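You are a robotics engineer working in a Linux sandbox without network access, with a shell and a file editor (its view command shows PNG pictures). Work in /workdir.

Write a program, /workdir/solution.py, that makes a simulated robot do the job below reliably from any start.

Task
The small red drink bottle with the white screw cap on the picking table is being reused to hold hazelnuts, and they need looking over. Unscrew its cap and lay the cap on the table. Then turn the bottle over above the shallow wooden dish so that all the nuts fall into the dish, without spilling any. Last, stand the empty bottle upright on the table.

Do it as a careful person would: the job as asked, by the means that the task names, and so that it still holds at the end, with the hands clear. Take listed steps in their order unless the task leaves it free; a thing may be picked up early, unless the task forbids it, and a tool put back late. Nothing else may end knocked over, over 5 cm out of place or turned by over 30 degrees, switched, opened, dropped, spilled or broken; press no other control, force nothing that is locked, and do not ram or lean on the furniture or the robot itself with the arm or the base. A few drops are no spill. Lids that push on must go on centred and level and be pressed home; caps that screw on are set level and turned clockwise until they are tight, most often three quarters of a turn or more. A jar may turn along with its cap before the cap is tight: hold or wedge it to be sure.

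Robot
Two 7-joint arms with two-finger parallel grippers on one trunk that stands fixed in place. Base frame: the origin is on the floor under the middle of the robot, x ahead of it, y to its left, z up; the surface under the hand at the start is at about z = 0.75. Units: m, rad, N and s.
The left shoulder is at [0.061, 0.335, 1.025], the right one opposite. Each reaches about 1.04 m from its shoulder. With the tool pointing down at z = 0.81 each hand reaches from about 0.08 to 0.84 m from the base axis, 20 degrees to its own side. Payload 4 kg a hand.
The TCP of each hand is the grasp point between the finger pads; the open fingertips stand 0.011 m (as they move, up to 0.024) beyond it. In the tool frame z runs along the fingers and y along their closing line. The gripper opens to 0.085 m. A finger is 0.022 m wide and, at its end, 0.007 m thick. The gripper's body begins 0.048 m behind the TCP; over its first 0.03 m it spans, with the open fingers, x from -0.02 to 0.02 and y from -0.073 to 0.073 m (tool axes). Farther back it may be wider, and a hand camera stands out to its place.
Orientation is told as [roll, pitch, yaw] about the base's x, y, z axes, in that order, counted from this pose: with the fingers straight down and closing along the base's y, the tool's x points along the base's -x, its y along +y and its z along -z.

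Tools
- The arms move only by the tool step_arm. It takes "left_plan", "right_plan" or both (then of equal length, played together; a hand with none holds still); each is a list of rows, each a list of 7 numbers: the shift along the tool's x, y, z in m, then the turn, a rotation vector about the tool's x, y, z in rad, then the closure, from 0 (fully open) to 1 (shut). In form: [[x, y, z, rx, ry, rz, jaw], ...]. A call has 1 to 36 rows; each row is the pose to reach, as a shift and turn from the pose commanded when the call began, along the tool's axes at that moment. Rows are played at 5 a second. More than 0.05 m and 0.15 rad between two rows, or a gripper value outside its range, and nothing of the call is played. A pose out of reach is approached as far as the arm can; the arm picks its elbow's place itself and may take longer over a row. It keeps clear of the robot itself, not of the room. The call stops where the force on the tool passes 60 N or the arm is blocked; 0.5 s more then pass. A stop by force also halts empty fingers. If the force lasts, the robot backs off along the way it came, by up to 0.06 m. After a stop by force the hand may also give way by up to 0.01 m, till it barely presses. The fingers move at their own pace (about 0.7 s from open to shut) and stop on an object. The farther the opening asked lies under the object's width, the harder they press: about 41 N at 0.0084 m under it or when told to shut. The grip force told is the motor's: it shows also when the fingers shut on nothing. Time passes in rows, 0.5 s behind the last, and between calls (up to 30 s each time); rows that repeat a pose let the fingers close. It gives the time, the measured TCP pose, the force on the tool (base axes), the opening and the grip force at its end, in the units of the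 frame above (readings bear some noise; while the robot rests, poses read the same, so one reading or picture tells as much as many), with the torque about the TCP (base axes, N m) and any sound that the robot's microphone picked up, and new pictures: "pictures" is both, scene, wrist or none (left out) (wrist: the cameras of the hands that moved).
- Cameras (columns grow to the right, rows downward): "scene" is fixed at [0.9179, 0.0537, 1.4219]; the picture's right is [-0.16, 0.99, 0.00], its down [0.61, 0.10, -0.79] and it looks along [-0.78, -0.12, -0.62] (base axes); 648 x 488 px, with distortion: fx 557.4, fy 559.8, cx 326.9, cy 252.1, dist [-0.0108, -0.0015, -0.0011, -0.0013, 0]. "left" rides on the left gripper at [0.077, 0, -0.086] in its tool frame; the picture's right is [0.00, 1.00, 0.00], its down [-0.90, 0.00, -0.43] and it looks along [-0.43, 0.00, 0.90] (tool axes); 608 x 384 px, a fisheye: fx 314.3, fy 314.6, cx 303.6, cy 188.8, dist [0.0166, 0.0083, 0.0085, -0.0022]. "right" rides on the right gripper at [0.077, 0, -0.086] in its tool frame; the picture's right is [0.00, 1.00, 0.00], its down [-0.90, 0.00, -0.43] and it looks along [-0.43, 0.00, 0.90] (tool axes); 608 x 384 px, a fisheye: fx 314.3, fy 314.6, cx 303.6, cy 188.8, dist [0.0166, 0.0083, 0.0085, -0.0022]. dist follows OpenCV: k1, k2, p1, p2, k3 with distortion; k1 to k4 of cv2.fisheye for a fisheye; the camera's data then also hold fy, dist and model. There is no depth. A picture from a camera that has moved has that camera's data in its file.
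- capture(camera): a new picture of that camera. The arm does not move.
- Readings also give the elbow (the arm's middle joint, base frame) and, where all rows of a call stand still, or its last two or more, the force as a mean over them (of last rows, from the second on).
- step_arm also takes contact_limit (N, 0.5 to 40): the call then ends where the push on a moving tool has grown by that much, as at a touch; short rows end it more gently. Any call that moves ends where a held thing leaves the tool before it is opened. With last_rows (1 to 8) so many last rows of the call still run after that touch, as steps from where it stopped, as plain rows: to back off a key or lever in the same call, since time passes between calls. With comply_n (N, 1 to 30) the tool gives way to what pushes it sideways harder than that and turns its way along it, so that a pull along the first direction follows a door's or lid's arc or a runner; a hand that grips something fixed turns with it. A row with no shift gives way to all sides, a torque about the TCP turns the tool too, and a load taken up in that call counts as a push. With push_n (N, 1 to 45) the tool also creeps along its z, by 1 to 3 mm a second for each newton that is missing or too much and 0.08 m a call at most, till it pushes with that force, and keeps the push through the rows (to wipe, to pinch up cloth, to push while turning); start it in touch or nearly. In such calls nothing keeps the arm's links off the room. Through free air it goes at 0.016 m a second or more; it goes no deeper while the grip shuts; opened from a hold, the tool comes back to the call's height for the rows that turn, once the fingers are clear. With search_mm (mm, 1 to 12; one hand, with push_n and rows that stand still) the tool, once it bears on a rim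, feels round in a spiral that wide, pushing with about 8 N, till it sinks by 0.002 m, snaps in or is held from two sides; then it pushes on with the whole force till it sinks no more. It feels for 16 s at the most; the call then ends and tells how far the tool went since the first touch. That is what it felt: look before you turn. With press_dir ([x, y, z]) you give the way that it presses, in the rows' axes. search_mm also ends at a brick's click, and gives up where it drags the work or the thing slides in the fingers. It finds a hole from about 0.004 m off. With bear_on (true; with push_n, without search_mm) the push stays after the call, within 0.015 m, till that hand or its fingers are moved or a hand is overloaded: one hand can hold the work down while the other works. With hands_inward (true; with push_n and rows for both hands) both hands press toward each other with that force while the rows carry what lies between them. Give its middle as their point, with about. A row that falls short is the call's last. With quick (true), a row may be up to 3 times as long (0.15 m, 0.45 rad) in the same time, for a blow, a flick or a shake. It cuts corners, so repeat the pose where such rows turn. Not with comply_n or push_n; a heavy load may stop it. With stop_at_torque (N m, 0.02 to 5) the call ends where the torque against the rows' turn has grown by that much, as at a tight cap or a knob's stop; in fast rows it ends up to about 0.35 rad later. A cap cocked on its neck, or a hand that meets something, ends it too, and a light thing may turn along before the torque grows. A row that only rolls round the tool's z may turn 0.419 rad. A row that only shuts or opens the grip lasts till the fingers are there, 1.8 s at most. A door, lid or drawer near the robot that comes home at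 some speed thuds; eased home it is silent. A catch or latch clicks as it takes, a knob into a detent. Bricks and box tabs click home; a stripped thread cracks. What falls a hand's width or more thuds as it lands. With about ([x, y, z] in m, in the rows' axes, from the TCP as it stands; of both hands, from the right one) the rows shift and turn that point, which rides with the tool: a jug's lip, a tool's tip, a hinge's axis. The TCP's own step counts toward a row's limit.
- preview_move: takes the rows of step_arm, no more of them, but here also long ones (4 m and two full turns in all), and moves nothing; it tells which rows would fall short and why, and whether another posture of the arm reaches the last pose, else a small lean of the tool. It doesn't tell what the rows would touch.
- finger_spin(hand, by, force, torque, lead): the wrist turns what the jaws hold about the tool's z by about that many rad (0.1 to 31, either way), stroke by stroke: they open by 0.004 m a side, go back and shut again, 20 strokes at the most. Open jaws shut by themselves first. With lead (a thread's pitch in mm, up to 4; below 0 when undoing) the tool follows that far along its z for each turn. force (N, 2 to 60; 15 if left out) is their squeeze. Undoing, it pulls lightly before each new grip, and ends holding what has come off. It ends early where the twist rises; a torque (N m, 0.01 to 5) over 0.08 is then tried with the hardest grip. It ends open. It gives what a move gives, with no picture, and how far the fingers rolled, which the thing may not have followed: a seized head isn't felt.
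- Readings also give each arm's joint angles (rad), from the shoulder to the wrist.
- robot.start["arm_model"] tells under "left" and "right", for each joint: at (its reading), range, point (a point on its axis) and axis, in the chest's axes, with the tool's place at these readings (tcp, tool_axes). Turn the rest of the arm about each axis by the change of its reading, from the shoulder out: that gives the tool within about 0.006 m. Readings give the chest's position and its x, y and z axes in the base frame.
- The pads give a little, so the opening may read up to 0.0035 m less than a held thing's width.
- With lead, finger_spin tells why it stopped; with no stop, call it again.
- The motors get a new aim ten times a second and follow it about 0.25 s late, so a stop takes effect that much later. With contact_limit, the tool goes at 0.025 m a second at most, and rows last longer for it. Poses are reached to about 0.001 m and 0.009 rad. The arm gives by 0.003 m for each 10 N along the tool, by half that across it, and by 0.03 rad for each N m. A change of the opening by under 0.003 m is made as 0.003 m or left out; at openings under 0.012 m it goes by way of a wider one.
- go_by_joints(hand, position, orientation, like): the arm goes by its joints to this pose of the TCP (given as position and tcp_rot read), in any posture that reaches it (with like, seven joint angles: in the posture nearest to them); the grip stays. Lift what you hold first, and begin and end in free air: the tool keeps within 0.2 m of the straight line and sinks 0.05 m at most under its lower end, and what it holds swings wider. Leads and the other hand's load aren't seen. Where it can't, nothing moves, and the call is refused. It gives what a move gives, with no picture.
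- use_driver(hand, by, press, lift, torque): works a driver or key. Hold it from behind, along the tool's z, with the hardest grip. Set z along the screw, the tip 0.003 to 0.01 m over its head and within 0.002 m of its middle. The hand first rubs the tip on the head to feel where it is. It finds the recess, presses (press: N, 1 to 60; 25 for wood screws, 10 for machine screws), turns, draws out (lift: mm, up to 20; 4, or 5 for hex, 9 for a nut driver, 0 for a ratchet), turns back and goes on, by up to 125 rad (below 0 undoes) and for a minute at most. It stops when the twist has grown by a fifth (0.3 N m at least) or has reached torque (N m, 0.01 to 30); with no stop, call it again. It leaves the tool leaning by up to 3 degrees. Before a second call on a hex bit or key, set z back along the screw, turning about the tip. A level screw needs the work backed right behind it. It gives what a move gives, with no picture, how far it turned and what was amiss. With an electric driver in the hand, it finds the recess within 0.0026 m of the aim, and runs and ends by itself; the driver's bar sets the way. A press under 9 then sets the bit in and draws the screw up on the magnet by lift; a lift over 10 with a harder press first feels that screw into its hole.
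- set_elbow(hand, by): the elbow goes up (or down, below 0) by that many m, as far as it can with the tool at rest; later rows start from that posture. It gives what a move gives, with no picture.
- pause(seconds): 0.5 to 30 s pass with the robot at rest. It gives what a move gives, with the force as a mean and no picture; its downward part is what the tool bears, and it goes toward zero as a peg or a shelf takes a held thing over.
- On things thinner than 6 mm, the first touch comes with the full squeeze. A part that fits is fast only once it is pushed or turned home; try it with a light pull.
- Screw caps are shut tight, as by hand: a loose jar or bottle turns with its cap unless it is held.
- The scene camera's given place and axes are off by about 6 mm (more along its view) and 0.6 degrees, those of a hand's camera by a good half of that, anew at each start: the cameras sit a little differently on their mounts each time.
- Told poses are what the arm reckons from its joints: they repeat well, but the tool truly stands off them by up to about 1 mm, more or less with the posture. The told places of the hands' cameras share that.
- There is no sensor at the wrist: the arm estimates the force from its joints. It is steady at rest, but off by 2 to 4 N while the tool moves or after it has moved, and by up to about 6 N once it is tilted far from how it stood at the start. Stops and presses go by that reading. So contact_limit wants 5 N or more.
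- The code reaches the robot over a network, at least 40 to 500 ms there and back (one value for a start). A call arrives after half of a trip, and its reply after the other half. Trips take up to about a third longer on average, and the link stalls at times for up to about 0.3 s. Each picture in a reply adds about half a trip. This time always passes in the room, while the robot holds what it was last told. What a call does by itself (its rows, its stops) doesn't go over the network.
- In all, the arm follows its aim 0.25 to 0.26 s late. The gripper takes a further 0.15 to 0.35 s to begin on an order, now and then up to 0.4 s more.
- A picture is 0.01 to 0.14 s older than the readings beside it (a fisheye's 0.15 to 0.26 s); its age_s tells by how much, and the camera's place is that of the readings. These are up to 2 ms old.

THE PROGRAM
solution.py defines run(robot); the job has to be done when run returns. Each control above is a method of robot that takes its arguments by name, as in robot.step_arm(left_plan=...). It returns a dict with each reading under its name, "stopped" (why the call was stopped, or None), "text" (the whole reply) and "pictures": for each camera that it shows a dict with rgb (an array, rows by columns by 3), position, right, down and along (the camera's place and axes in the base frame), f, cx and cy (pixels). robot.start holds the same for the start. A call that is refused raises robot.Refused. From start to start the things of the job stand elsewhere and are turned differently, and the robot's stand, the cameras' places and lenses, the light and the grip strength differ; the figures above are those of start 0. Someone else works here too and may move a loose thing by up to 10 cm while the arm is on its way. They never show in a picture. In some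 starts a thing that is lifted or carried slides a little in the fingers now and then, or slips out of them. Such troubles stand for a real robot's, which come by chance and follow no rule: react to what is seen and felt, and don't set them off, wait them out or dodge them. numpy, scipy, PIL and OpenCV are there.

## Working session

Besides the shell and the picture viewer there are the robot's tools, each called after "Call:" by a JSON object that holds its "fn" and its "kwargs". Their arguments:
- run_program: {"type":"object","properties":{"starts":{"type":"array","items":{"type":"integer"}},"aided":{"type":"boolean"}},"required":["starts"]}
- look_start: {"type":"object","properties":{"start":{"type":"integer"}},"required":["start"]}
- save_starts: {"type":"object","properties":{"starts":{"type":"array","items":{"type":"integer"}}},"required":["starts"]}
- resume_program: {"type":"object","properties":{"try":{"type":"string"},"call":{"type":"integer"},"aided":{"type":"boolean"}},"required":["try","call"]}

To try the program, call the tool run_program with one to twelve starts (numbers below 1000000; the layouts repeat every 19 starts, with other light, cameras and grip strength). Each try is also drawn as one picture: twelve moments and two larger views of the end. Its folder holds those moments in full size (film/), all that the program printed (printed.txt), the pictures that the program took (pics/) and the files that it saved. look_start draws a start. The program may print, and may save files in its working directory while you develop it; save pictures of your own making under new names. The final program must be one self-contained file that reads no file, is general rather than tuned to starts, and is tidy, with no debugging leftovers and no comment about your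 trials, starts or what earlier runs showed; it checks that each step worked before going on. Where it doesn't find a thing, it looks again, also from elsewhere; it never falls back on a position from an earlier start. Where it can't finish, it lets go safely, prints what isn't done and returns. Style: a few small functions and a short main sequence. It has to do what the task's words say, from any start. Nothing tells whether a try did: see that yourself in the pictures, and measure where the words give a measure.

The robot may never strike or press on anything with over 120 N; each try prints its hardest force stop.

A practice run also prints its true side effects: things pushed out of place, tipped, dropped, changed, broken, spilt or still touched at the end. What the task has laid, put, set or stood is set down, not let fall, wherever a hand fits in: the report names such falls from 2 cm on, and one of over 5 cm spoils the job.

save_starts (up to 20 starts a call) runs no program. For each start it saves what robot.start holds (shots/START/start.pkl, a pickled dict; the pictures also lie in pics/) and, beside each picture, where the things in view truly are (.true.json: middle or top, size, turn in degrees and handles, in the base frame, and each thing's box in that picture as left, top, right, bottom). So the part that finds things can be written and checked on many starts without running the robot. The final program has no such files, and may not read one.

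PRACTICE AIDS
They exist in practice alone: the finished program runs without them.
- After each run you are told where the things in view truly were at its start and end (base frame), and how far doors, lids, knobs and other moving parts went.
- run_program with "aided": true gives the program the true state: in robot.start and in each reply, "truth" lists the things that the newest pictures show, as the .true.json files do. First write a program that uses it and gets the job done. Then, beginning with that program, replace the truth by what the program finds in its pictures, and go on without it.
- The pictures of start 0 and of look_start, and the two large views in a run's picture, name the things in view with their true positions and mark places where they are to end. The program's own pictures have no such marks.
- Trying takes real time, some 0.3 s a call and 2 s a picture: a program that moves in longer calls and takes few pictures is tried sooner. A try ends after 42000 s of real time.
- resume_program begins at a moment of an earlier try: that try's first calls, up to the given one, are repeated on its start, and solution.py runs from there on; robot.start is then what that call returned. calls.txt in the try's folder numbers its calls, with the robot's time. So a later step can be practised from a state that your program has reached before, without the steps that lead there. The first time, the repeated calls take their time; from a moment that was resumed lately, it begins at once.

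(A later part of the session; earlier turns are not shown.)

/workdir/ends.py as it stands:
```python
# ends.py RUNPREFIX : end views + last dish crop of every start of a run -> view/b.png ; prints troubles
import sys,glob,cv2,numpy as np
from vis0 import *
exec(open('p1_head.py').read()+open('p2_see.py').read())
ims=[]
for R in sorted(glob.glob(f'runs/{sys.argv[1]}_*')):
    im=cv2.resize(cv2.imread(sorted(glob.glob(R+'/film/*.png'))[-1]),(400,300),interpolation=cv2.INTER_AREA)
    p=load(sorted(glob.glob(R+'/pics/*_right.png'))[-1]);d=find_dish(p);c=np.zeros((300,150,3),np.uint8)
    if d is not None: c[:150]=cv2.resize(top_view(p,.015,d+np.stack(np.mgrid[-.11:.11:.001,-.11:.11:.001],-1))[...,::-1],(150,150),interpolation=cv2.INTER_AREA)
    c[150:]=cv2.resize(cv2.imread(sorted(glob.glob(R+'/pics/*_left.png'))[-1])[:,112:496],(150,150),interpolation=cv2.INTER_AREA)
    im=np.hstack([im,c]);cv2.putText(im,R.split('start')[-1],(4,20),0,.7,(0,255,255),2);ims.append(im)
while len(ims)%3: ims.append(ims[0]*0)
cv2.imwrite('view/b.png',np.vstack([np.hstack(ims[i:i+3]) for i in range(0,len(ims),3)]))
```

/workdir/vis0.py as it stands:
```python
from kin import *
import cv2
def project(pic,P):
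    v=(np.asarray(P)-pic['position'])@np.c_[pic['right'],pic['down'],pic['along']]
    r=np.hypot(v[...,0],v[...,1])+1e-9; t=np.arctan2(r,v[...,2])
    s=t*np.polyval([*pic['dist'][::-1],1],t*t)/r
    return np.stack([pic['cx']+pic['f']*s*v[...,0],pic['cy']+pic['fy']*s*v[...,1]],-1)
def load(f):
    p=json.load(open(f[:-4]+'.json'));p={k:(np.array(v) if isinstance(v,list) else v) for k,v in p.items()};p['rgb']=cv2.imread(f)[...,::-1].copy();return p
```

```bash
cd /workdir && python3 ends.py 028 && for s in 215 222; do echo == $s; cat runs/028_start$s/printed.txt; cut -c1-170 runs/028_start$s/calls.txt | sed -n 25,120p; done | cut -c1-200 | head -190
```

```text
== 215
Trouble: what the left hand held has slipped
Done.
25 38.2 s capture
26 40.0 s step_arm
27 40.0 s capture
28 43.0 s step_arm
29 45.3 s step_arm
30 45.4 s capture
31 53.0 s step_arm
32 53.1 s capture
33 59.4 s step_arm
34 59.4 s capture
35 61.1 s step_arm
36 63.1 s step_arm
37 101.8 s finger_spin
38 102.8 s step_arm
39 104.8 s step_arm
40 108.1 s step_arm
41 108.1 s capture
42 110.4 s step_arm
43 112.3 s step_arm
44 114.0 s step_arm
45 115.6 s step_arm
46 117.7 s step_arm
47 117.8 s capture
48 121.0 s step_arm
49 121.1 s capture
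50 123.2 s step_arm
51 124.1 s step_arm
52 125.7 s step_arm
53 127.3 s step_arm
54 128.8 s step_arm
55 131.2 s step_arm
56 136.2 s step_arm
57 136.2 s capture
58 138.1 s step_arm
59 138.1 s capture
60 142.3 s go_by_joints
61 142.4 s capture
62 143.9 s step_arm
63 143.9 s capture
64 145.4 s step_arm
65 145.4 s capture
66 146.7 s step_arm
67 146.8 s capture
68 148.2 s step_arm
69 148.3 s capture
70 150.7 s step_arm
71 153.0 s step_arm
72 153.1 s capture
73 154.3 s step_arm
74 158.3 s step_arm
75 160.9 s step_arm
76 165.9 s set_elbow
77 166.0 s capture
78 168.9 s step_arm
79 173.9 s set_elbow
80 174.0 s capture
81 182.6 s step_arm
82 188.2 s step_arm
83 189.7 s step_arm
84 191.8 s set_elbow
85 191.8 s capture
86 194.8 s step_arm
87 194.9 s capture
88 202.4 s step_arm
89 207.9 s step_arm
90 209.3 s step_arm
91 211.2 s set_elbow
92 211.3 s capture
93 213.0 s step_arm
94 213.1 s capture
95 214.2 s step_arm
96 217.0 s step_arm
97 217.0 s capture
98 219.1 s step_arm
99 221.7 s step_arm
100 223.2 s step_arm
101 224.8 s step_arm
102 226.8 s step_arm
103 226.9 s capture
104 228.5 s step_arm
105 235.8 s step_arm
== 222
Trouble: what the left hand held has slipped
Done.
25 48.3 s capture
26 50.2 s step_arm
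27 50.6 s capture
28 52.2 s step_arm
29 52.5 s capture
30 54.6 s step_arm
31 54.9 s capture
32 57.7 s step_arm
33 61.0 s step_arm
34 61.4 s capture
35 63.8 s step_arm
36 66.3 s step_arm
37 66.6 s capture
38 69.1 s step_arm
39 70.8 s step_arm
40 72.6 s step_arm
41 74.0 s step_arm
42 74.5 s capture
43 77.1 s step_arm
44 78.4 s step_arm
45 78.8 s capture
46 85.8 s step_arm
47 86.2 s capture
48 92.8 s step_arm
49 93.2 s capture
50 96.0 s step_arm
51 98.1 s step_arm
52 136.3 s finger_spin
53 137.6 s step_arm
54 140.6 s step_arm
55 143.3 s step_arm
56 143.7 s capture
57 146.9 s step_arm
58 149.2 s step_arm
59 151.0 s step_arm
60 153.6 s step_arm
61 155.9 s step_arm
62 156.4 s capture
63 159.0 s step_arm
64 159.5 s capture
65 161.8 s step_arm
66 163.6 s step_arm
67 166.4 s step_arm
68 166.8 s capture
69 170.2 s step_arm
70 170.6 s capture
71 176.6 s step_arm
72 182.4 s step_arm
73 184.2 s step_arm
74 184.6 s capture
75 188.1 s step_arm
76 188.5 s capture
77 194.6 s step_arm
78 200.4 s step_arm
79 202.1 s step_arm
80 202.5 s capture
81 203.8 s step_arm
82 204.2 s capture
83 205.7 s step_arm
84 207.4 s step_arm
85 208.7 s step_arm
86 210.9 s step_arm
87 212.6 s step_arm
88 215.8 s step_arm
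89 222.7 s step_arm
90 223.1 s capture
91 225.5 s step_arm
92 225.9 s capture
93 237.7 s go_by_joints
94 238.8 s step_arm
95 239.1 s capture
96 241.0 s step_arm
97 242.1 s step_arm
98 250.2 s step_arm
99 251.5 s step_arm
100 253.9 s step_arm
101 256.2 s step_arm
102 260.8 s go_by_joints
103 268.5 s go_by_joints
104 271.7 s step_arm
105 272.1 s capture
106 274.0 s step_arm
107 274.4 s capture
108 276.9 s step_arm
109 279.6 s step_arm
110 281.5 s step_arm
111 283.5 s step_arm
112 285.7 s step_arm
113 286.1 s capture
114 288.9 s step_arm
115 297.0 s step_arm
```

View /workdir/view/b.png

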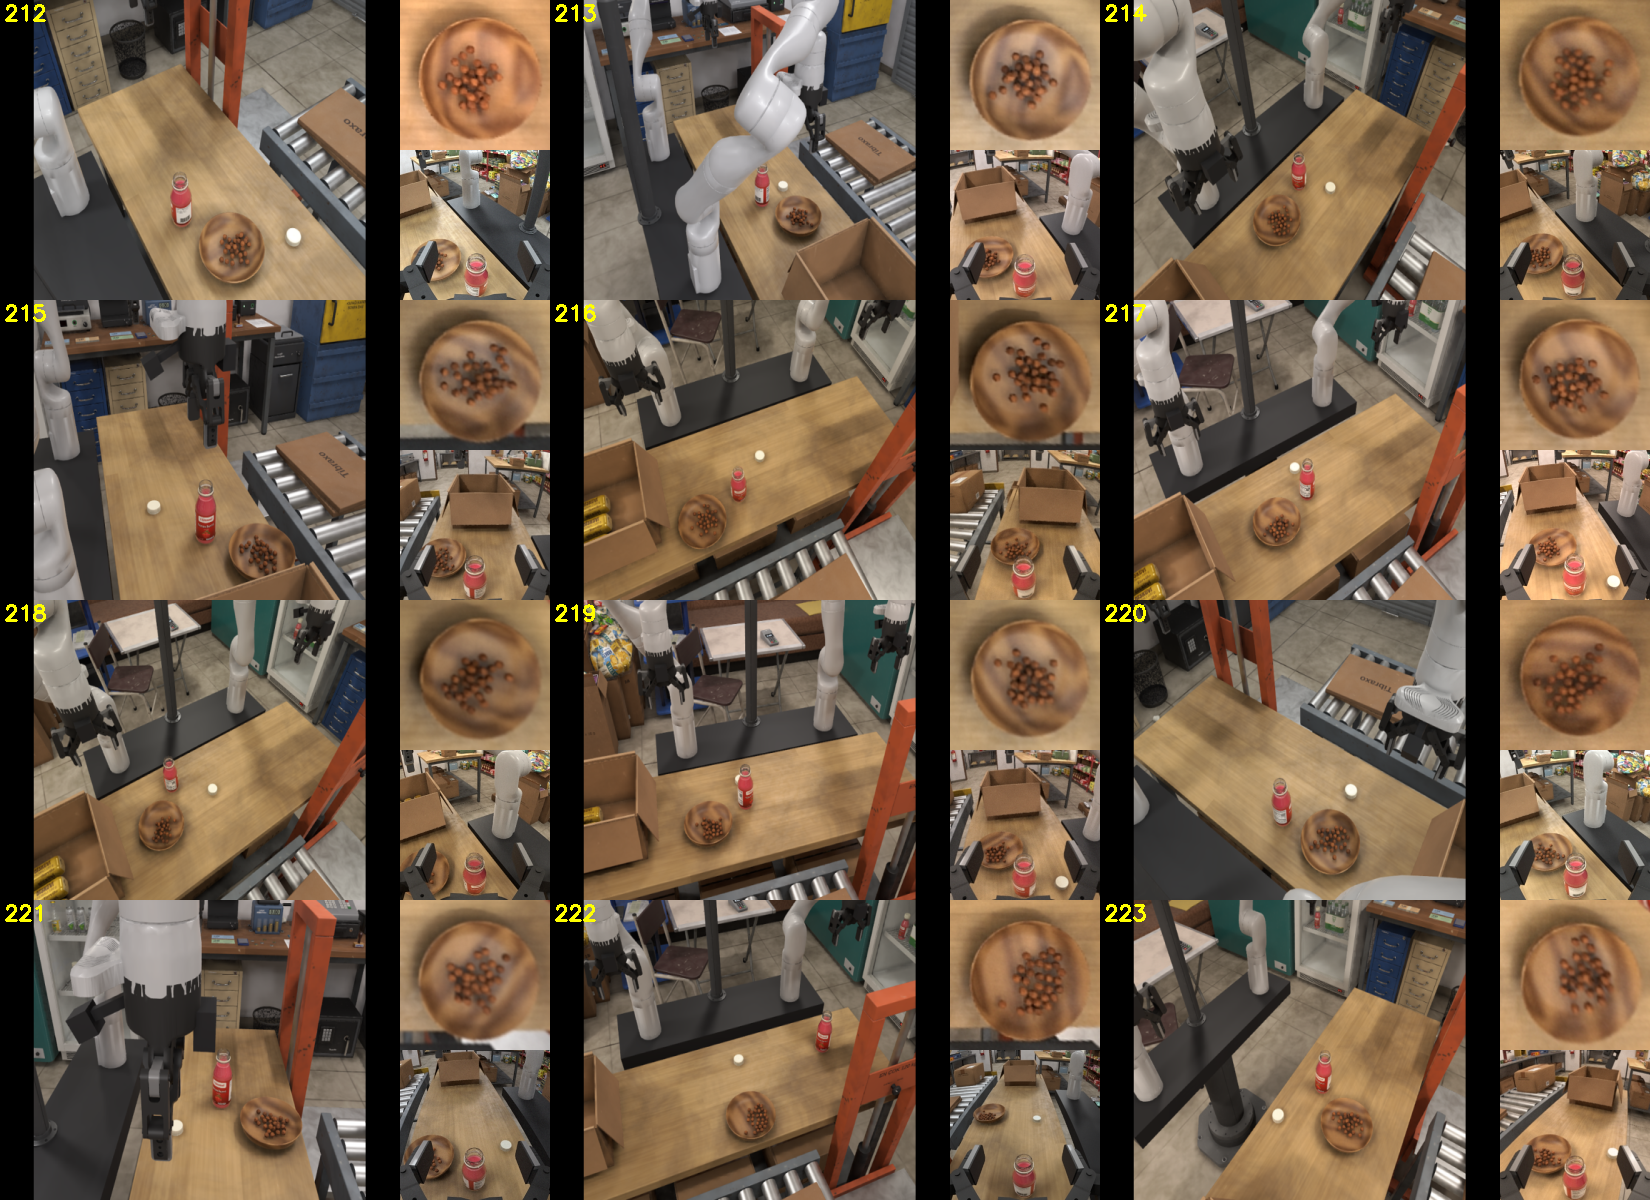

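```bash
cd /workdir && ls runs/028_start222/pics | tr '\n' ' '; echo; ls runs/028_start215/pics | tr '\n' ' '; echo; ls runs/028_start222; cat grid.py
```

```text
000_left.json 000_left.png 000_right.json 000_right.png 000_scene.json 000_scene.png 006_left.json 006_left.png 009_left.json 009_left.png 011_left.json 011_left.png 014_left.json 014_left.png 018_right.json 018_right.png 020_right.json 020_right.png 024_left.json 024_left.png 027_left.json 027_left.png 030_left.json 030_left.png 032_left.json 032_left.png 034_left.json 034_left.png 037_left.json 037_left.png 039_left.json 039_left.png 043_right.json 043_right.png 047_right.json 047_right.png 053_left.json 053_left.png 057_right.json 057_right.png 060_right.json 060_right.png 063_right.json 063_right.png 072_right.json 072_right.png 080_right.json 080_right.png 082_right.json 082_right.png 087_right.json 087_right.png 089_right.json 089_right.png 095_right.json 095_right.png 097_right.json 097_right.png 102_right.json 102_right.png 104_right.json 104_right.png 114_left.json 114_left.png 116_left.json 116_left.png 120_left.json 120_left.png 132_right.json 132_right.png 134_right.json 134_right.png 141_left.json 141_left.png 
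000_left.json 000_left.png 000_right.json 000_right.png 000_scene.json 000_scene.png 006_left.json 006_left.png 008_left.json 008_left.png 012_right.json 012_right.png 015_right.json 015_right.png 019_left.json 019_left.png 021_left.json 021_left.png 024_left.json 024_left.png 026_left.json 026_left.png 028_left.json 028_left.png 030_left.json 030_left.png 033_left.json 033_left.png 037_right.json 037_right.png 040_right.json 040_right.png 043_right.json 043_right.png 052_right.json 052_right.png 059_right.json 059_right.png 062_right.json 062_right.png 072_left.json 072_left.png 074_left.json 074_left.png 076_left.json 076_left.png 079_left.json 079_left.png 081_left.json 081_left.png 083_left.json 083_left.png 085_left.json 085_left.png 089_right.json 089_right.png 095_right.json 095_right.png 098_right.json 098_right.png 104_right.json 104_right.png 107_right.json 107_right.png 113_right.json 113_right.png 115_right.json 115_right.png 118_right.json 118_right.png 125_left.json 125_left.png 
calls.txt
film
film.png
pics
printed.txt
solution.py
import sys,numpy as np,cv2
# grid.py out cols width files...
out,cols,w=sys.argv[1],int(sys.argv[2]),int(sys.argv[3]);ims=[]
for f in sys.argv[4:]:
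    im=cv2.imread(f);im=cv2.resize(im,(w,int(im.shape[0]*w/im.shape[1])),interpolation=cv2.INTER_AREA if w<im.shape[1] else cv2.INTER_CUBIC)
    p=f.split('/');cv2.putText(im,(p[1] if len(p)>2 else '')+' '+p[-1][:-4],(3,14),0,0.45,(0,255,255),1);ims.append(im)
h=max(i.shape[0] for i in ims);ims=[np.pad(i,((0,h-i.shape[0]),(0,0),(0,0))) for i in ims]
while len(ims)%cols: ims.append(ims[0]*0)
cv2.imwrite(out,np.vstack([np.hstack(ims[i:i+cols]) for i in range(0,len(ims),cols)]))
```

View /workdir/runs/028_start222/film.png

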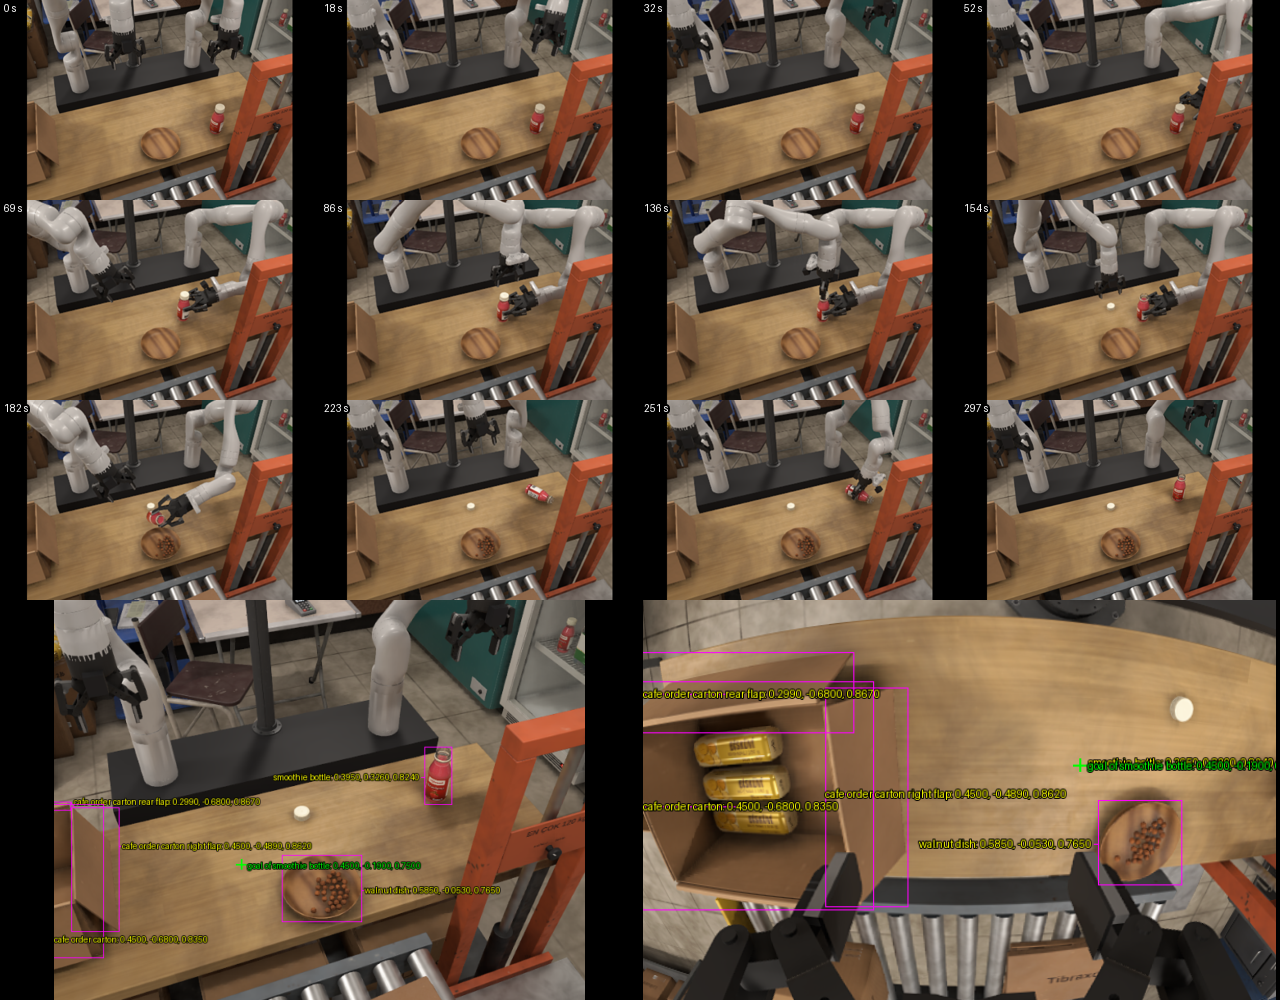

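```bash
cd /workdir && R=runs/028_start215/pics; python3 grid.py view/a.png 3 520 $R/059_right.png $R/062_right.png $R/072_left.png $R/074_left.png $R/085_left.png $R/095_right.png $R/104_right.png $R/113_right.png $R/125_left.png
```

```text
(no output)
```

View /workdir/view/a.png

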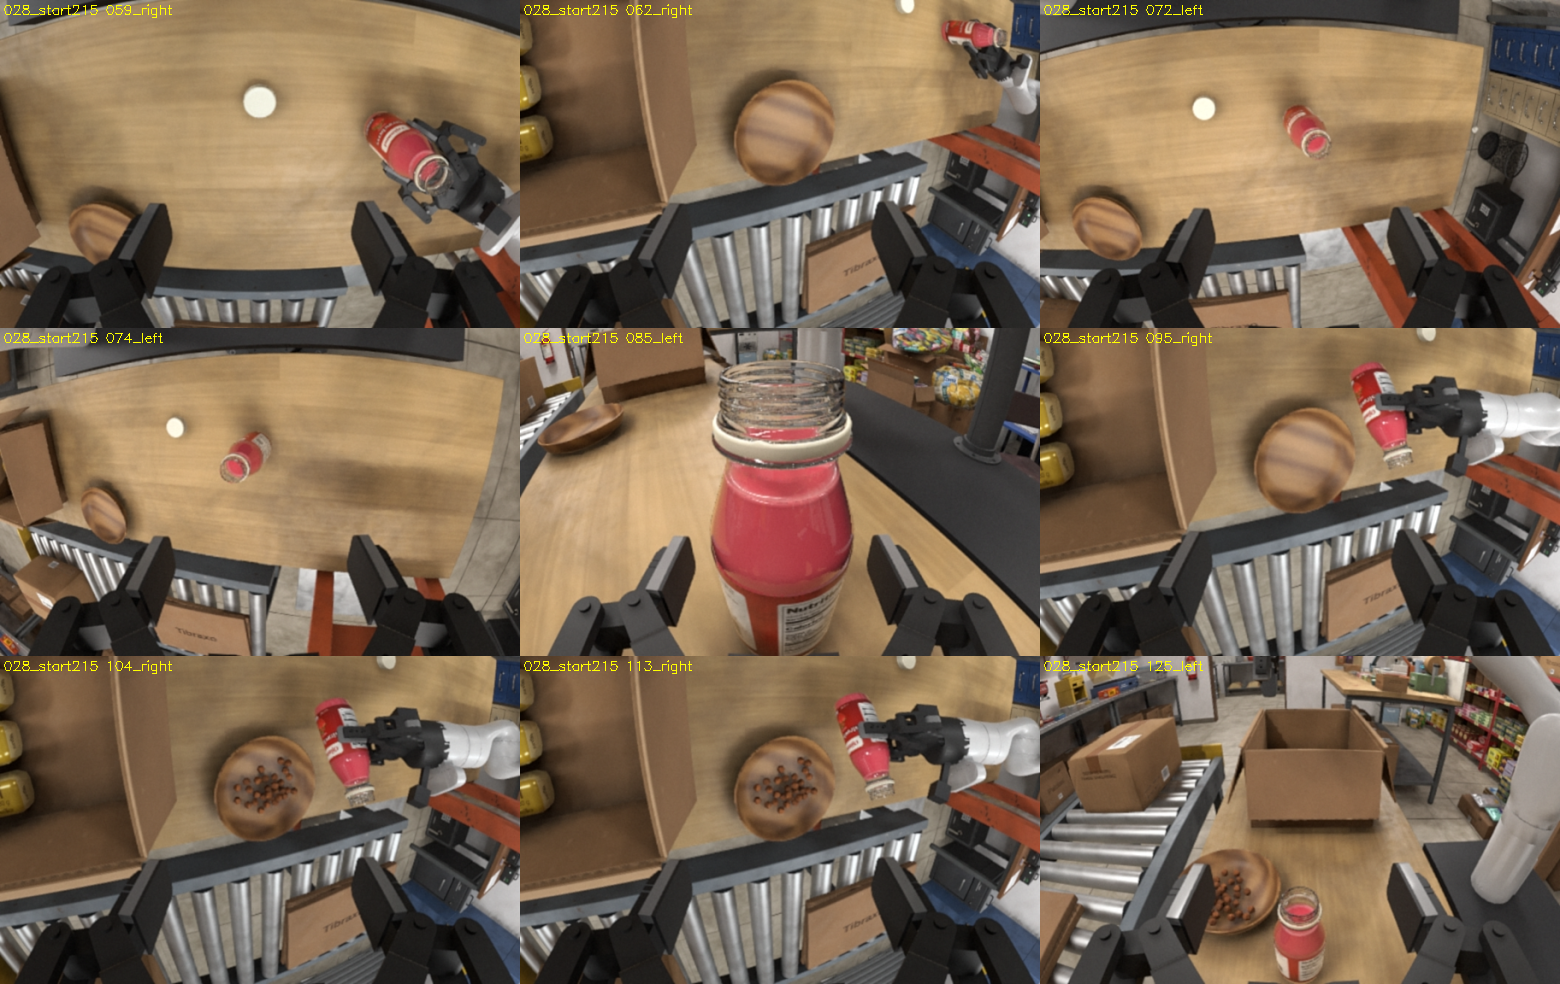

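Call:
{"fn": "run_program", "kwargs": {"starts": [3001,4517,5230,7777,10203,25814,36911,48020,59133,612345,734567,856789]}}

```text
start 3001: the program ran to its end; ended at 197 s after 79 calls; force stops 0; side effects: none; picture: runs/029_start3001/film.png
truly, at the start (base frame, m): smoothie bottle middle [0.415, 0.092, 0.824], turned -138.0 degrees; picking table top [0.4, -0.14, 0.75], turned 90.0 degrees; walnut dish middle [0.448, -0.17, 0.765], turned -20.0 degrees; lid middle [0.415, 0.092, 0.894], turned -138.0 degrees; cafe order carton right flap middle [0.4, -0.438, 0.862], turned to 250.1 degrees (shut 0.0, open 190.0)
truly, at the end (base frame, m): smoothie bottle middle [0.418, -0.01, 0.824], turned -147.0 degrees; picking table top [0.4, -0.14, 0.75], turned 90.0 degrees; walnut dish middle [0.448, -0.17, 0.765], turned -20.0 degrees; cafe order carton right flap middle [0.4, -0.438, 0.862], turned to 250.1 degrees (shut 0.0, open 190.0); cafe order carton rear flap middle [0.249, -0.63, 0.867], turned to 250.1 degrees (shut 0.0, open 190.0); cafe order carton middle [0.4, -0.63, 0.835], turned 90.0 degrees; cafe order carton front flap middle [0.552, -0.63, 0.867], turned to 250.1 degrees (shut 0.0, open 190.0)
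truly, parts that move: cafe order carton right flap turns from 0 (shut) to 190 (open) degrees: 250.1 at the start, 250.1 to 250.1 on the way, 250.1 at the end; cafe order carton rear flap turns from 0 (shut) to 190 (open) degrees: 250.1 at the start, 250.1 to 250.1 on the way, 250.1 at the end; cafe order carton front flap turns from 0 (shut) to 190 (open) degrees: 250.1 at the start, 250.1 to 250.1 on the way, 250.1 at the end
Done.

start 4517: the program ran to its end; ended at 192 s after 89 calls; force stops 0; side effects: none; picture: runs/029_start4517/film.png
truly, at the start (base frame, m): smoothie bottle middle [0.645, 0.096, 0.824], turned 0.0 degrees; picking table top [0.7, -0.14, 0.75], turned 90.0 degrees; walnut dish middle [0.742, -0.065, 0.765], turned 21.0 degrees; lid middle [0.645, 0.096, 0.894], turned 0.0 degrees
truly, at the end (base frame, m): smoothie bottle middle [0.608, 0.02, 0.824], turned -2.0 degrees; picking table top [0.7, -0.14, 0.75], turned 90.0 degrees; walnut dish middle [0.742, -0.065, 0.765], turned 21.0 degrees; cafe order carton rear flap middle [0.549, -0.63, 0.867], turned to 250.1 degrees (shut 0.0, open 190.0); cafe order carton right flap middle [0.7, -0.439, 0.862], turned to 250.1 degrees (shut 0.0, open 190.0)
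truly, parts that move: cafe order carton right flap turns from 0 (shut) to 190 (open) degrees: 250.1 at the start, 250.1 to 250.1 on the way, 250.1 at the end; cafe order carton rear flap turns from 0 (shut) to 190 (open) degrees: 250.1 at the start, 250.1 to 250.1 on the way, 250.1 at the end
Done.

start 5230: the program ran to its end; ended at 197 s after 91 calls; force stops 0; side effects: none; picture: runs/029_start5230/film.png
truly, at the start (base frame, m): smoothie bottle middle [0.394, 0.248, 0.824], turned 45.0 degrees; picking table top [0.4, -0.19, 0.75], turned 90.0 degrees; walnut dish middle [0.338, -0.214, 0.765], turned -141.0 degrees; lid middle [0.394, 0.248, 0.894], turned 45.0 degrees; cafe order carton right flap middle [0.4, -0.488, 0.862], turned to 250.1 degrees (shut 0.0, open 190.0); platform lift release valve middle [0.696, 0.38, 0.89], turned to 0.0 degrees (shut 0.0, open 90.0)
truly, at the end (base frame, m): smoothie bottle middle [0.291, -0.061, 0.824], turned 18.0 degrees; picking table top [0.4, -0.19, 0.75], turned 90.0 degrees; walnut dish middle [0.338, -0.214, 0.765], turned -141.0 degrees; cafe order carton right flap middle [0.4, -0.488, 0.862], turned to 250.1 degrees (shut 0.0, open 190.0); platform lift release valve middle [0.696, 0.38, 0.89], turned to 0.0 degrees (shut 0.0, open 90.0); cafe order carton rear flap middle [0.249, -0.68, 0.867], turned to 250.1 degrees (shut 0.0, open 190.0); cafe order carton middle [0.4, -0.68, 0.835], turned 90.0 degrees; cafe order carton front flap middle [0.552, -0.68, 0.867], turned to 250.1 degrees (shut 0.0, open 190.0)
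truly, parts that move: cafe order carton right flap turns from 0 (shut) to 190 (open) degrees: 250.1 at the start, 250.1 to 250.1 on the way, 250.1 at the end; platform lift release valve turns from 0 (shut) to 90 (open) degrees: 0 at the start, 0 to 0 on the way, 0 at the end; cafe order carton rear flap turns from 0 (shut) to 190 (open) degrees: 250.1 at the start, 250.1 to 250.1 on the way, 250.1 at the end; cafe order carton front flap turns from 0 (shut) to 190 (open) degrees: 250.1 at the start, 250.1 to 250.1 on the way, 250.1 at the end; beach order carton front flap turns from 0 (shut) to 140 (open) degrees: -0 at the start, -0 to -0 on the way, -0 at the end; station order carton right flap turns from 0 (shut) to 140 (open) degrees: -0 at the start, -0 to -0 on the way, -0 at the end; beach order carton left flap turns from 0 (shut) to 140 (open) degrees: -0 at the start, -0 to -0 on the way, -0 at the end
Done.

start 7777: the program ran to its end; ended at 219 s after 82 calls; force stops 0; side effects: none; picture: runs/029_start7777/film.png
truly, at the start (base frame, m): smoothie bottle middle [0.348, 0.105, 0.824], turned -44.0 degrees; picking table top [0.4, -0.19, 0.75], turned 90.0 degrees; walnut dish middle [0.542, -0.326, 0.765], turned 70.0 degrees; lid middle [0.348, 0.105, 0.894], turned -44.0 degrees; cafe order carton right flap middle [0.4, -0.489, 0.862], turned to 250.1 degrees (shut 0.0, open 190.0)
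truly, at the end (base frame, m): smoothie bottle middle [0.441, -0.204, 0.824], turned -15.0 degrees; picking table top [0.4, -0.19, 0.75], turned 90.0 degrees; walnut dish middle [0.542, -0.326, 0.765], turned 70.0 degrees; cafe order carton right flap middle [0.4, -0.489, 0.862], turned to 250.1 degrees (shut 0.0, open 190.0); cafe order carton rear flap middle [0.249, -0.68, 0.867], turned to 250.1 degrees (shut 0.0, open 190.0); cafe order carton middle [0.4, -0.68, 0.835], turned 90.0 degrees; cafe order carton front flap middle [0.551, -0.68, 0.867], turned to 250.1 degrees (shut 0.0, open 190.0)
truly, parts that move: cafe order carton right flap turns from 0 (shut) to 190 (open) degrees: 250.1 at the start, 250.1 to 250.1 on the way, 250.1 at the end; cafe order carton rear flap turns from 0 (shut) to 190 (open) degrees: 250.1 at the start, 250.1 to 250.1 on the way, 250.1 at the end; cafe order carton front flap turns from 0 (shut) to 190 (open) degrees: 250.1 at the start, 250.1 to 250.1 on the way, 250.1 at the end; roller conveyor eighth roller turns from 0 (shut) to 360 (open) degrees: 0 at the start, 0 to 0 on the way, 0 at the end; roller conveyor ninth roller turns from 0 (shut) to 360 (open) degrees: 0 at the start, 0 to 0 on the way, 0 at the end; roller conveyor seventh roller turns from 0 (shut) to 360 (open) degrees: 0 at the start, 0 to 0 on the way, 0 at the end
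Done.

start 10203: the program ran to its end; ended at 190 s after 79 calls; force stops 0; side effects: none; picture: runs/029_start10203/film.png
truly, at the start (base frame, m): smoothie bottle middle [0.554, 0.02, 0.824], turned 69.0 degrees; picking table top [0.4, -0.09, 0.75], turned 90.0 degrees; walnut dish middle [0.301, -0.015, 0.765], turned -36.0 degrees; lid middle [0.554, 0.02, 0.894], turned 69.0 degrees; cafe order carton right flap middle [0.4, -0.389, 0.862], turned to 250.1 degrees (shut 0.0, open 190.0)
truly, at the end (base frame, m): smoothie bottle middle [0.302, 0.147, 0.824], turned 23.0 degrees; picking table top [0.4, -0.09, 0.75], turned 90.0 degrees; walnut dish middle [0.301, -0.015, 0.765], turned -36.0 degrees; cafe order carton right flap middle [0.4, -0.389, 0.862], turned to 250.1 degrees (shut 0.0, open 190.0); cafe order carton rear flap middle [0.249, -0.58, 0.867], turned to 250.1 degrees (shut 0.0, open 190.0); cafe order carton middle [0.4, -0.58, 0.835], turned 90.0 degrees; cafe order carton front flap middle [0.551, -0.58, 0.867], turned to 250.1 degrees (shut 0.0, open 190.0); biscuit sleeve middle [0.35, -0.645, 0.78], turned 92.0 degrees; biscuit sleeve middle [0.414, -0.645, 0.78], turned 91.0 degrees
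truly, parts that move: cafe order carton right flap turns from 0 (shut) to 190 (open) degrees: 250.1 at the start, 250.1 to 250.1 on the way, 250.1 at the end; cafe order carton rear flap turns from 0 (shut) to 190 (open) degrees: 250.1 at the start, 250.1 to 250.1 on the way, 250.1 at the end; cafe order carton front flap turns from 0 (shut) to 190 (open) degrees: 250.1 at the start, 250.1 to 250.1 on the way, 250.1 at the end; roller conveyor thirteenth roller turns from 0 (shut) to 360 (open) degrees: 0 at the start, 0 to 0 on the way, 0 at the end; roller conveyor fourteenth roller turns from 0 (shut) to 360 (open) degrees: 0 at the start, 0 to 0 on the way, 0 at the end; roller conveyor twelfth roller turns from 0 (shut) to 360 (open) degrees: 0 at the start, 0 to 0 on the way, 0 at the end; roller conveyor eleventh roller turns from 0 (shut) to 360 (open) degrees: 0 at the start, 0 to 0 on the way, 0 at the end; roller conveyor tenth roller turns from 0 (shut) to 360 (open) degrees: 0 at the start, 0 to 0 on the way, 0 at the end
Done.

start 25814: the program ran to its end; ended at 255 s after 126 calls; force stops 0; side effects: none; picture: runs/029_start25814/film.png
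truly, at the start (base frame, m): smoothie bottle middle [0.297, 0.194, 0.824], turned -52.0 degrees; picking table top [0.45, -0.19, 0.75], turned 90.0 degrees; walnut dish middle [0.58, 0.042, 0.765], turned -34.0 degrees; lid middle [0.297, 0.194, 0.894], turned -52.0 degrees
truly, at the end (base frame, m): smoothie bottle middle [0.481, 0.171, 0.824], turned -18.0 degrees; picking table top [0.45, -0.19, 0.75], turned 90.0 degrees; walnut dish middle [0.58, 0.042, 0.765], turned -34.0 degrees; cafe order carton right flap middle [0.45, -0.488, 0.862], turned to 250.1 degrees (shut 0.0, open 190.0); cafe order carton rear flap middle [0.299, -0.68, 0.867], turned to 250.1 degrees (shut 0.0, open 190.0); cafe order carton middle [0.45, -0.68, 0.835], turned 90.0 degrees
truly, parts that move: cafe order carton right flap turns from 0 (shut) to 190 (open) degrees: 250.1 at the start, 250.1 to 250.1 on the way, 250.1 at the end; cafe order carton rear flap turns from 0 (shut) to 190 (open) degrees: 250.1 at the start, 250.1 to 250.1 on the way, 250.1 at the end; roller conveyor thirteenth roller turns from 0 (shut) to 360 (open) degrees: 0 at the start, 0 to 0 on the way, 0 at the end; roller conveyor fourteenth roller turns from 0 (shut) to 360 (open) degrees: 0 at the start, 0 to 0 on the way, 0 at the end; roller conveyor twelfth roller turns from 0 (shut) to 360 (open) degrees: 0 at the start, 0 to 0 on the way, 0 at the end
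Trouble: what the left hand held has slipped
Trouble: what the left hand held has slipped
Done.

start 36911: the program ran to its end; ended at 239 s after 89 calls; force stops 0; side effects: none; picture: runs/029_start36911/film.png
truly, at the start (base frame, m): smoothie bottle middle [0.581, 0.215, 0.824], turned 18.0 degrees; picking table top [0.45, -0.19, 0.75], turned 90.0 degrees; walnut dish middle [0.585, -0.053, 0.765], turned 14.0 degrees; lid middle [0.581, 0.215, 0.894], turned 18.0 degrees; platform lift release valve middle [0.746, 0.38, 0.89], turned to 0.0 degrees (shut 0.0, open 90.0); cafe order carton right flap middle [0.45, -0.488, 0.862], turned to 250.1 degrees (shut 0.0, open 190.0)
truly, at the end (base frame, m): smoothie bottle middle [0.485, 0.072, 0.824], turned -11.0 degrees; picking table top [0.45, -0.19, 0.75], turned 90.0 degrees; walnut dish middle [0.585, -0.053, 0.765], turned 14.0 degrees; cafe order carton right flap middle [0.45, -0.488, 0.862], turned to 250.1 degrees (shut 0.0, open 190.0); cafe order carton rear flap middle [0.299, -0.68, 0.867], turned to 250.1 degrees (shut 0.0, open 190.0); cafe order carton middle [0.45, -0.68, 0.835], turned 90.0 degrees
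truly, parts that move: platform lift release valve turns from 0 (shut) to 90 (open) degrees: 0 at the start, 0 to 0 on the way, 0 at the end; cafe order carton right flap turns from 0 (shut) to 190 (open) degrees: 250.1 at the start, 250.1 to 250.1 on the way, 250.1 at the end; cafe order carton rear flap turns from 0 (shut) to 190 (open) degrees: 250.1 at the start, 250.1 to 250.1 on the way, 250.1 at the end; roller conveyor fourteenth roller turns from 0 (shut) to 360 (open) degrees: 0 at the start, 0 to 0 on the way, 0 at the end; beach order carton front flap turns from 0 (shut) to 140 (open) degrees: -0 at the start, -0 to -0 on the way, -0 at the end; beach order carton left flap turns from 0 (shut) to 140 (open) degrees: -0 at the start, -0 to -0 on the way, -0 at the end; station order carton right flap turns from 0 (shut) to 140 (open) degrees: -0 at the start, -0 to -0 on the way, -0 at the end; roller conveyor twelfth roller turns from 0 (shut) to 360 (open) degrees: 0 at the start, 0 to 0 on the way, 0 at the end
Done.

start 48020: the program ran to its end; ended at 183 s after 79 calls; force stops 0; side effects: none; picture: runs/029_start48020/film.png
truly, at the start (base frame, m): smoothie bottle middle [0.496, 0.095, 0.824], turned 86.0 degrees; picking table top [0.4, -0.14, 0.75], turned 90.0 degrees; walnut dish middle [0.528, -0.31, 0.765], turned 36.0 degrees; lid middle [0.496, 0.095, 0.894], turned 86.0 degrees; cafe order carton right flap middle [0.4, -0.438, 0.862], turned to 250.1 degrees (shut 0.0, open 190.0); cafe order carton front flap middle [0.552, -0.63, 0.867], turned to 250.1 degrees (shut 0.0, open 190.0); cafe order carton middle [0.4, -0.63, 0.835], turned 90.0 degrees
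truly, at the end (base frame, m): smoothie bottle middle [0.478, -0.155, 0.824], turned 79.0 degrees; picking table top [0.4, -0.14, 0.75], turned 90.0 degrees; walnut dish middle [0.528, -0.31, 0.765], turned 36.0 degrees; cafe order carton right flap middle [0.4, -0.438, 0.862], turned to 250.1 degrees (shut 0.0, open 190.0); cafe order carton rear flap middle [0.249, -0.63, 0.867], turned to 250.1 degrees (shut 0.0, open 190.0); cafe order carton middle [0.4, -0.63, 0.835], turned 90.0 degrees; cafe order carton front flap middle [0.552, -0.63, 0.867], turned to 250.1 degrees (shut 0.0, open 190.0); platform lift release valve middle [0.696, 0.43, 0.89], turned to 0.0 degrees (shut 0.0, open 90.0)
truly, parts that move: cafe order carton right flap turns from 0 (shut) to 190 (open) degrees: 250.1 at the start, 250.1 to 250.1 on the way, 250.1 at the end; cafe order carton front flap turns from 0 (shut) to 190 (open) degrees: 250.1 at the start, 250.1 to 250.1 on the way, 250.1 at the end; platform lift release valve turns from 0 (shut) to 90 (open) degrees: 0 at the start, 0 to 0 on the way, 0 at the end; cafe order carton rear flap turns from 0 (shut) to 190 (open) degrees: 250.1 at the start, 250.1 to 250.1 on the way, 250.1 at the end; roller conveyor fourteenth roller turns from 0 (shut) to 360 (open) degrees: 0 at the start, 0 to 0 on the way, 0 at the end; roller conveyor thirteenth roller turns from 0 (shut) to 360 (open) degrees: 0 at the start, 0 to 0 on the way, 0 at the end; station order carton front flap turns from 0 (shut) to 140 (open) degrees: -0 at the start, -0 to -0 on the way, -0 at the end; roller conveyor eighth roller turns from 0 (shut) to 360 (open) degrees: 0 at the start, 0 to 0 on the way, 0 at the end
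Done.

start 59133: the program ran to its end; ended at 238 s after 93 calls; force stops 0; side effects: none; picture: runs/029_start59133/film.png
truly, at the start (base frame, m): smoothie bottle middle [0.394, 0.248, 0.824], turned 45.0 degrees; picking table top [0.4, -0.19, 0.75], turned 90.0 degrees; walnut dish middle [0.338, -0.214, 0.765], turned -141.0 degrees; lid middle [0.394, 0.248, 0.894], turned 45.0 degrees; platform lift release valve middle [0.697, 0.38, 0.89], turned to 0.0 degrees (shut 0.0, open 90.0); cafe order carton right flap middle [0.4, -0.489, 0.862], turned to 250.1 degrees (shut 0.0, open 190.0)
truly, at the end (base frame, m): smoothie bottle middle [0.292, -0.056, 0.824], turned 21.0 degrees; picking table top [0.4, -0.19, 0.75], turned 90.0 degrees; walnut dish middle [0.338, -0.214, 0.765], turned -141.0 degrees; cafe order carton right flap middle [0.4, -0.489, 0.862], turned to 250.1 degrees (shut 0.0, open 190.0); platform lift release valve middle [0.697, 0.38, 0.89], turned to 0.0 degrees (shut 0.0, open 90.0); cafe order carton rear flap middle [0.249, -0.68, 0.867], turned to 250.1 degrees (shut 0.0, open 190.0); cafe order carton middle [0.4, -0.68, 0.835], turned 90.0 degrees; cafe order carton front flap middle [0.551, -0.68, 0.867], turned to 250.1 degrees (shut 0.0, open 190.0)
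truly, parts that move: platform lift release valve turns from 0 (shut) to 90 (open) degrees: 0 at the start, 0 to 0 on the way, 0 at the end; cafe order carton right flap turns from 0 (shut) to 190 (open) degrees: 250.1 at the start, 250.1 to 250.1 on the way, 250.1 at the end; cafe order carton rear flap turns from 0 (shut) to 190 (open) degrees: 250.1 at the start, 250.1 to 250.1 on the way, 250.1 at the end; cafe order carton front flap turns from 0 (shut) to 190 (open) degrees: 250.1 at the start, 250.1 to 250.1 on the way, 250.1 at the end; beach order carton front flap turns from 0 (shut) to 140 (open) degrees: -0 at the start, -0 to -0 on the way, -0 at the end; station order carton right flap turns from 0 (shut) to 140 (open) degrees: -0 at the start, -0 to -0 on the way, -0 at the end; beach order carton left flap turns from 0 (shut) to 140 (open) degrees: -0 at the start, -0 to -0 on the way, -0 at the end
Done.

start 612345: the program ran to its end; ended at 219 s after 91 calls; force stops 0; side effects: none; picture: runs/029_start612345/film.png
truly, at the start (base frame, m): smoothie bottle middle [0.581, 0.215, 0.824], turned 18.0 degrees; picking table top [0.45, -0.19, 0.75], turned 90.0 degrees; walnut dish middle [0.585, -0.053, 0.765], turned 14.0 degrees; lid middle [0.581, 0.215, 0.894], turned 18.0 degrees; cafe order carton right flap middle [0.45, -0.488, 0.862], turned to 250.1 degrees (shut 0.0, open 190.0)
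truly, at the end (base frame, m): smoothie bottle middle [0.397, 0.104, 0.824], turned -34.0 degrees; picking table top [0.45, -0.19, 0.75], turned 90.0 degrees; walnut dish middle [0.496, -0.02, 0.765], turned 13.0 degrees; cafe order carton right flap middle [0.45, -0.488, 0.862], turned to 250.1 degrees (shut 0.0, open 190.0); cafe order carton rear flap middle [0.299, -0.68, 0.867], turned to 250.1 degrees (shut 0.0, open 190.0); cafe order carton middle [0.45, -0.68, 0.835], turned 90.0 degrees
truly, parts that move: cafe order carton right flap turns from 0 (shut) to 190 (open) degrees: 250.1 at the start, 250.1 to 250.1 on the way, 250.1 at the end; cafe order carton rear flap turns from 0 (shut) to 190 (open) degrees: 250.1 at the start, 250.1 to 250.1 on the way, 250.1 at the end; roller conveyor fourteenth roller turns from 0 (shut) to 360 (open) degrees: 0 at the start, 0 to 0 on the way, 0 at the end
Done.

start 734567: the program ran to its end; ended at 202 s after 90 calls; force stops 0; side effects: none; picture: runs/029_start734567/film.png
truly, at the start (base frame, m): smoothie bottle middle [0.499, 0.209, 0.824], turned 172.0 degrees; picking table top [0.45, -0.09, 0.75], turned 90.0 degrees; walnut dish middle [0.467, -0.159, 0.765], turned -150.0 degrees; lid middle [0.499, 0.209, 0.894], turned 172.0 degrees; cafe order carton right flap middle [0.45, -0.388, 0.862], turned to 250.1 degrees (shut 0.0, open 190.0)
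truly, at the end (base frame, m): smoothie bottle middle [0.437, -0.002, 0.824], turned 154.0 degrees; picking table top [0.45, -0.09, 0.75], turned 90.0 degrees; walnut dish middle [0.467, -0.159, 0.765], turned -150.0 degrees; cafe order carton right flap middle [0.45, -0.388, 0.862], turned to 250.1 degrees (shut 0.0, open 190.0); cafe order carton rear flap middle [0.299, -0.58, 0.867], turned to 250.1 degrees (shut 0.0, open 190.0); cafe order carton middle [0.45, -0.58, 0.835], turned 90.0 degrees; cafe order carton front flap middle [0.602, -0.58, 0.867], turned to 250.1 degrees (shut 0.0, open 190.0); biscuit sleeve middle [0.4, -0.645, 0.78], turned 92.0 degrees
truly, parts that move: cafe order carton right flap turns from 0 (shut) to 190 (open) degrees: 250.1 at the start, 250.1 to 250.1 on the way, 250.1 at the end; cafe order carton rear flap turns from 0 (shut) to 190 (open) degrees: 250.1 at the start, 250.1 to 250.1 on the way, 250.1 at the end; cafe order carton front flap turns from 0 (shut) to 190 (open) degrees: 250.1 at the start, 250.1 to 250.1 on the way, 250.1 at the end
Done.

start 856789: the program ran to its end; ended at 209 s after 89 calls; force stops 0; side effects: none; picture: runs/029_start856789/film.png
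truly, at the start (base frame, m): smoothie bottle middle [0.553, 0.103, 0.824], turned -84.0 degrees; picking table top [0.4, -0.09, 0.75], turned 90.0 degrees; walnut dish middle [0.364, -0.041, 0.765], turned -178.0 degrees; lid middle [0.553, 0.103, 0.894], turned -84.0 degrees; cafe order carton right flap middle [0.4, -0.389, 0.862], turned to 250.1 degrees (shut 0.0, open 190.0)
truly, at the end (base frame, m): smoothie bottle middle [0.308, 0.108, 0.824], turned -128.0 degrees; picking table top [0.4, -0.09, 0.75], turned 90.0 degrees; walnut dish middle [0.364, -0.041, 0.765], turned -178.0 degrees; cafe order carton right flap middle [0.4, -0.389, 0.862], turned to 250.1 degrees (shut 0.0, open 190.0); cafe order carton rear flap middle [0.249, -0.58, 0.867], turned to 250.1 degrees (shut 0.0, open 190.0); cafe order carton middle [0.4, -0.58, 0.835], turned 90.0 degrees; cafe order carton front flap middle [0.551, -0.58, 0.867], turned to 250.1 degrees (shut 0.0, open 190.0); biscuit sleeve middle [0.35, -0.645, 0.78], turned 92.0 degrees; biscuit sleeve middle [0.414, -0.645, 0.78], turned 91.0 degrees
truly, parts that move: cafe order carton right flap turns from 0 (shut) to 190 (open) degrees: 250.1 at the start, 250.1 to 250.1 on the way, 250.1 at the end; cafe order carton rear flap turns from 0 (shut) to 190 (open) degrees: 250.1 at the start, 250.1 to 250.1 on the way, 250.1 at the end; cafe order carton front flap turns from 0 (shut) to 190 (open) degrees: 250.1 at the start, 250.1 to 250.1 on the way, 250.1 at the end; roller conveyor fourteenth roller turns from 0 (shut) to 360 (open) degrees: 0 at the start, 0 to 0 on the way, 0 at the end; roller conveyor thirteenth roller turns from 0 (shut) to 360 (open) degrees: 0 at the start, 0 to 0 on the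 way, 0 at the end; roller conveyor twelfth roller turns from 0 (shut) to 360 (open) degrees: 0 at the start, 0 to 0 on the way, 0 at the end; roller conveyor eleventh roller turns from 0 (shut) to 360 (open) degrees: 0 at the start, 0 to 0 on the way, 0 at the end; roller conveyor tenth roller turns from 0 (shut) to 360 (open) degrees: 0 at the start, 0 to 0 on the way, 0 at the end
Done.
```

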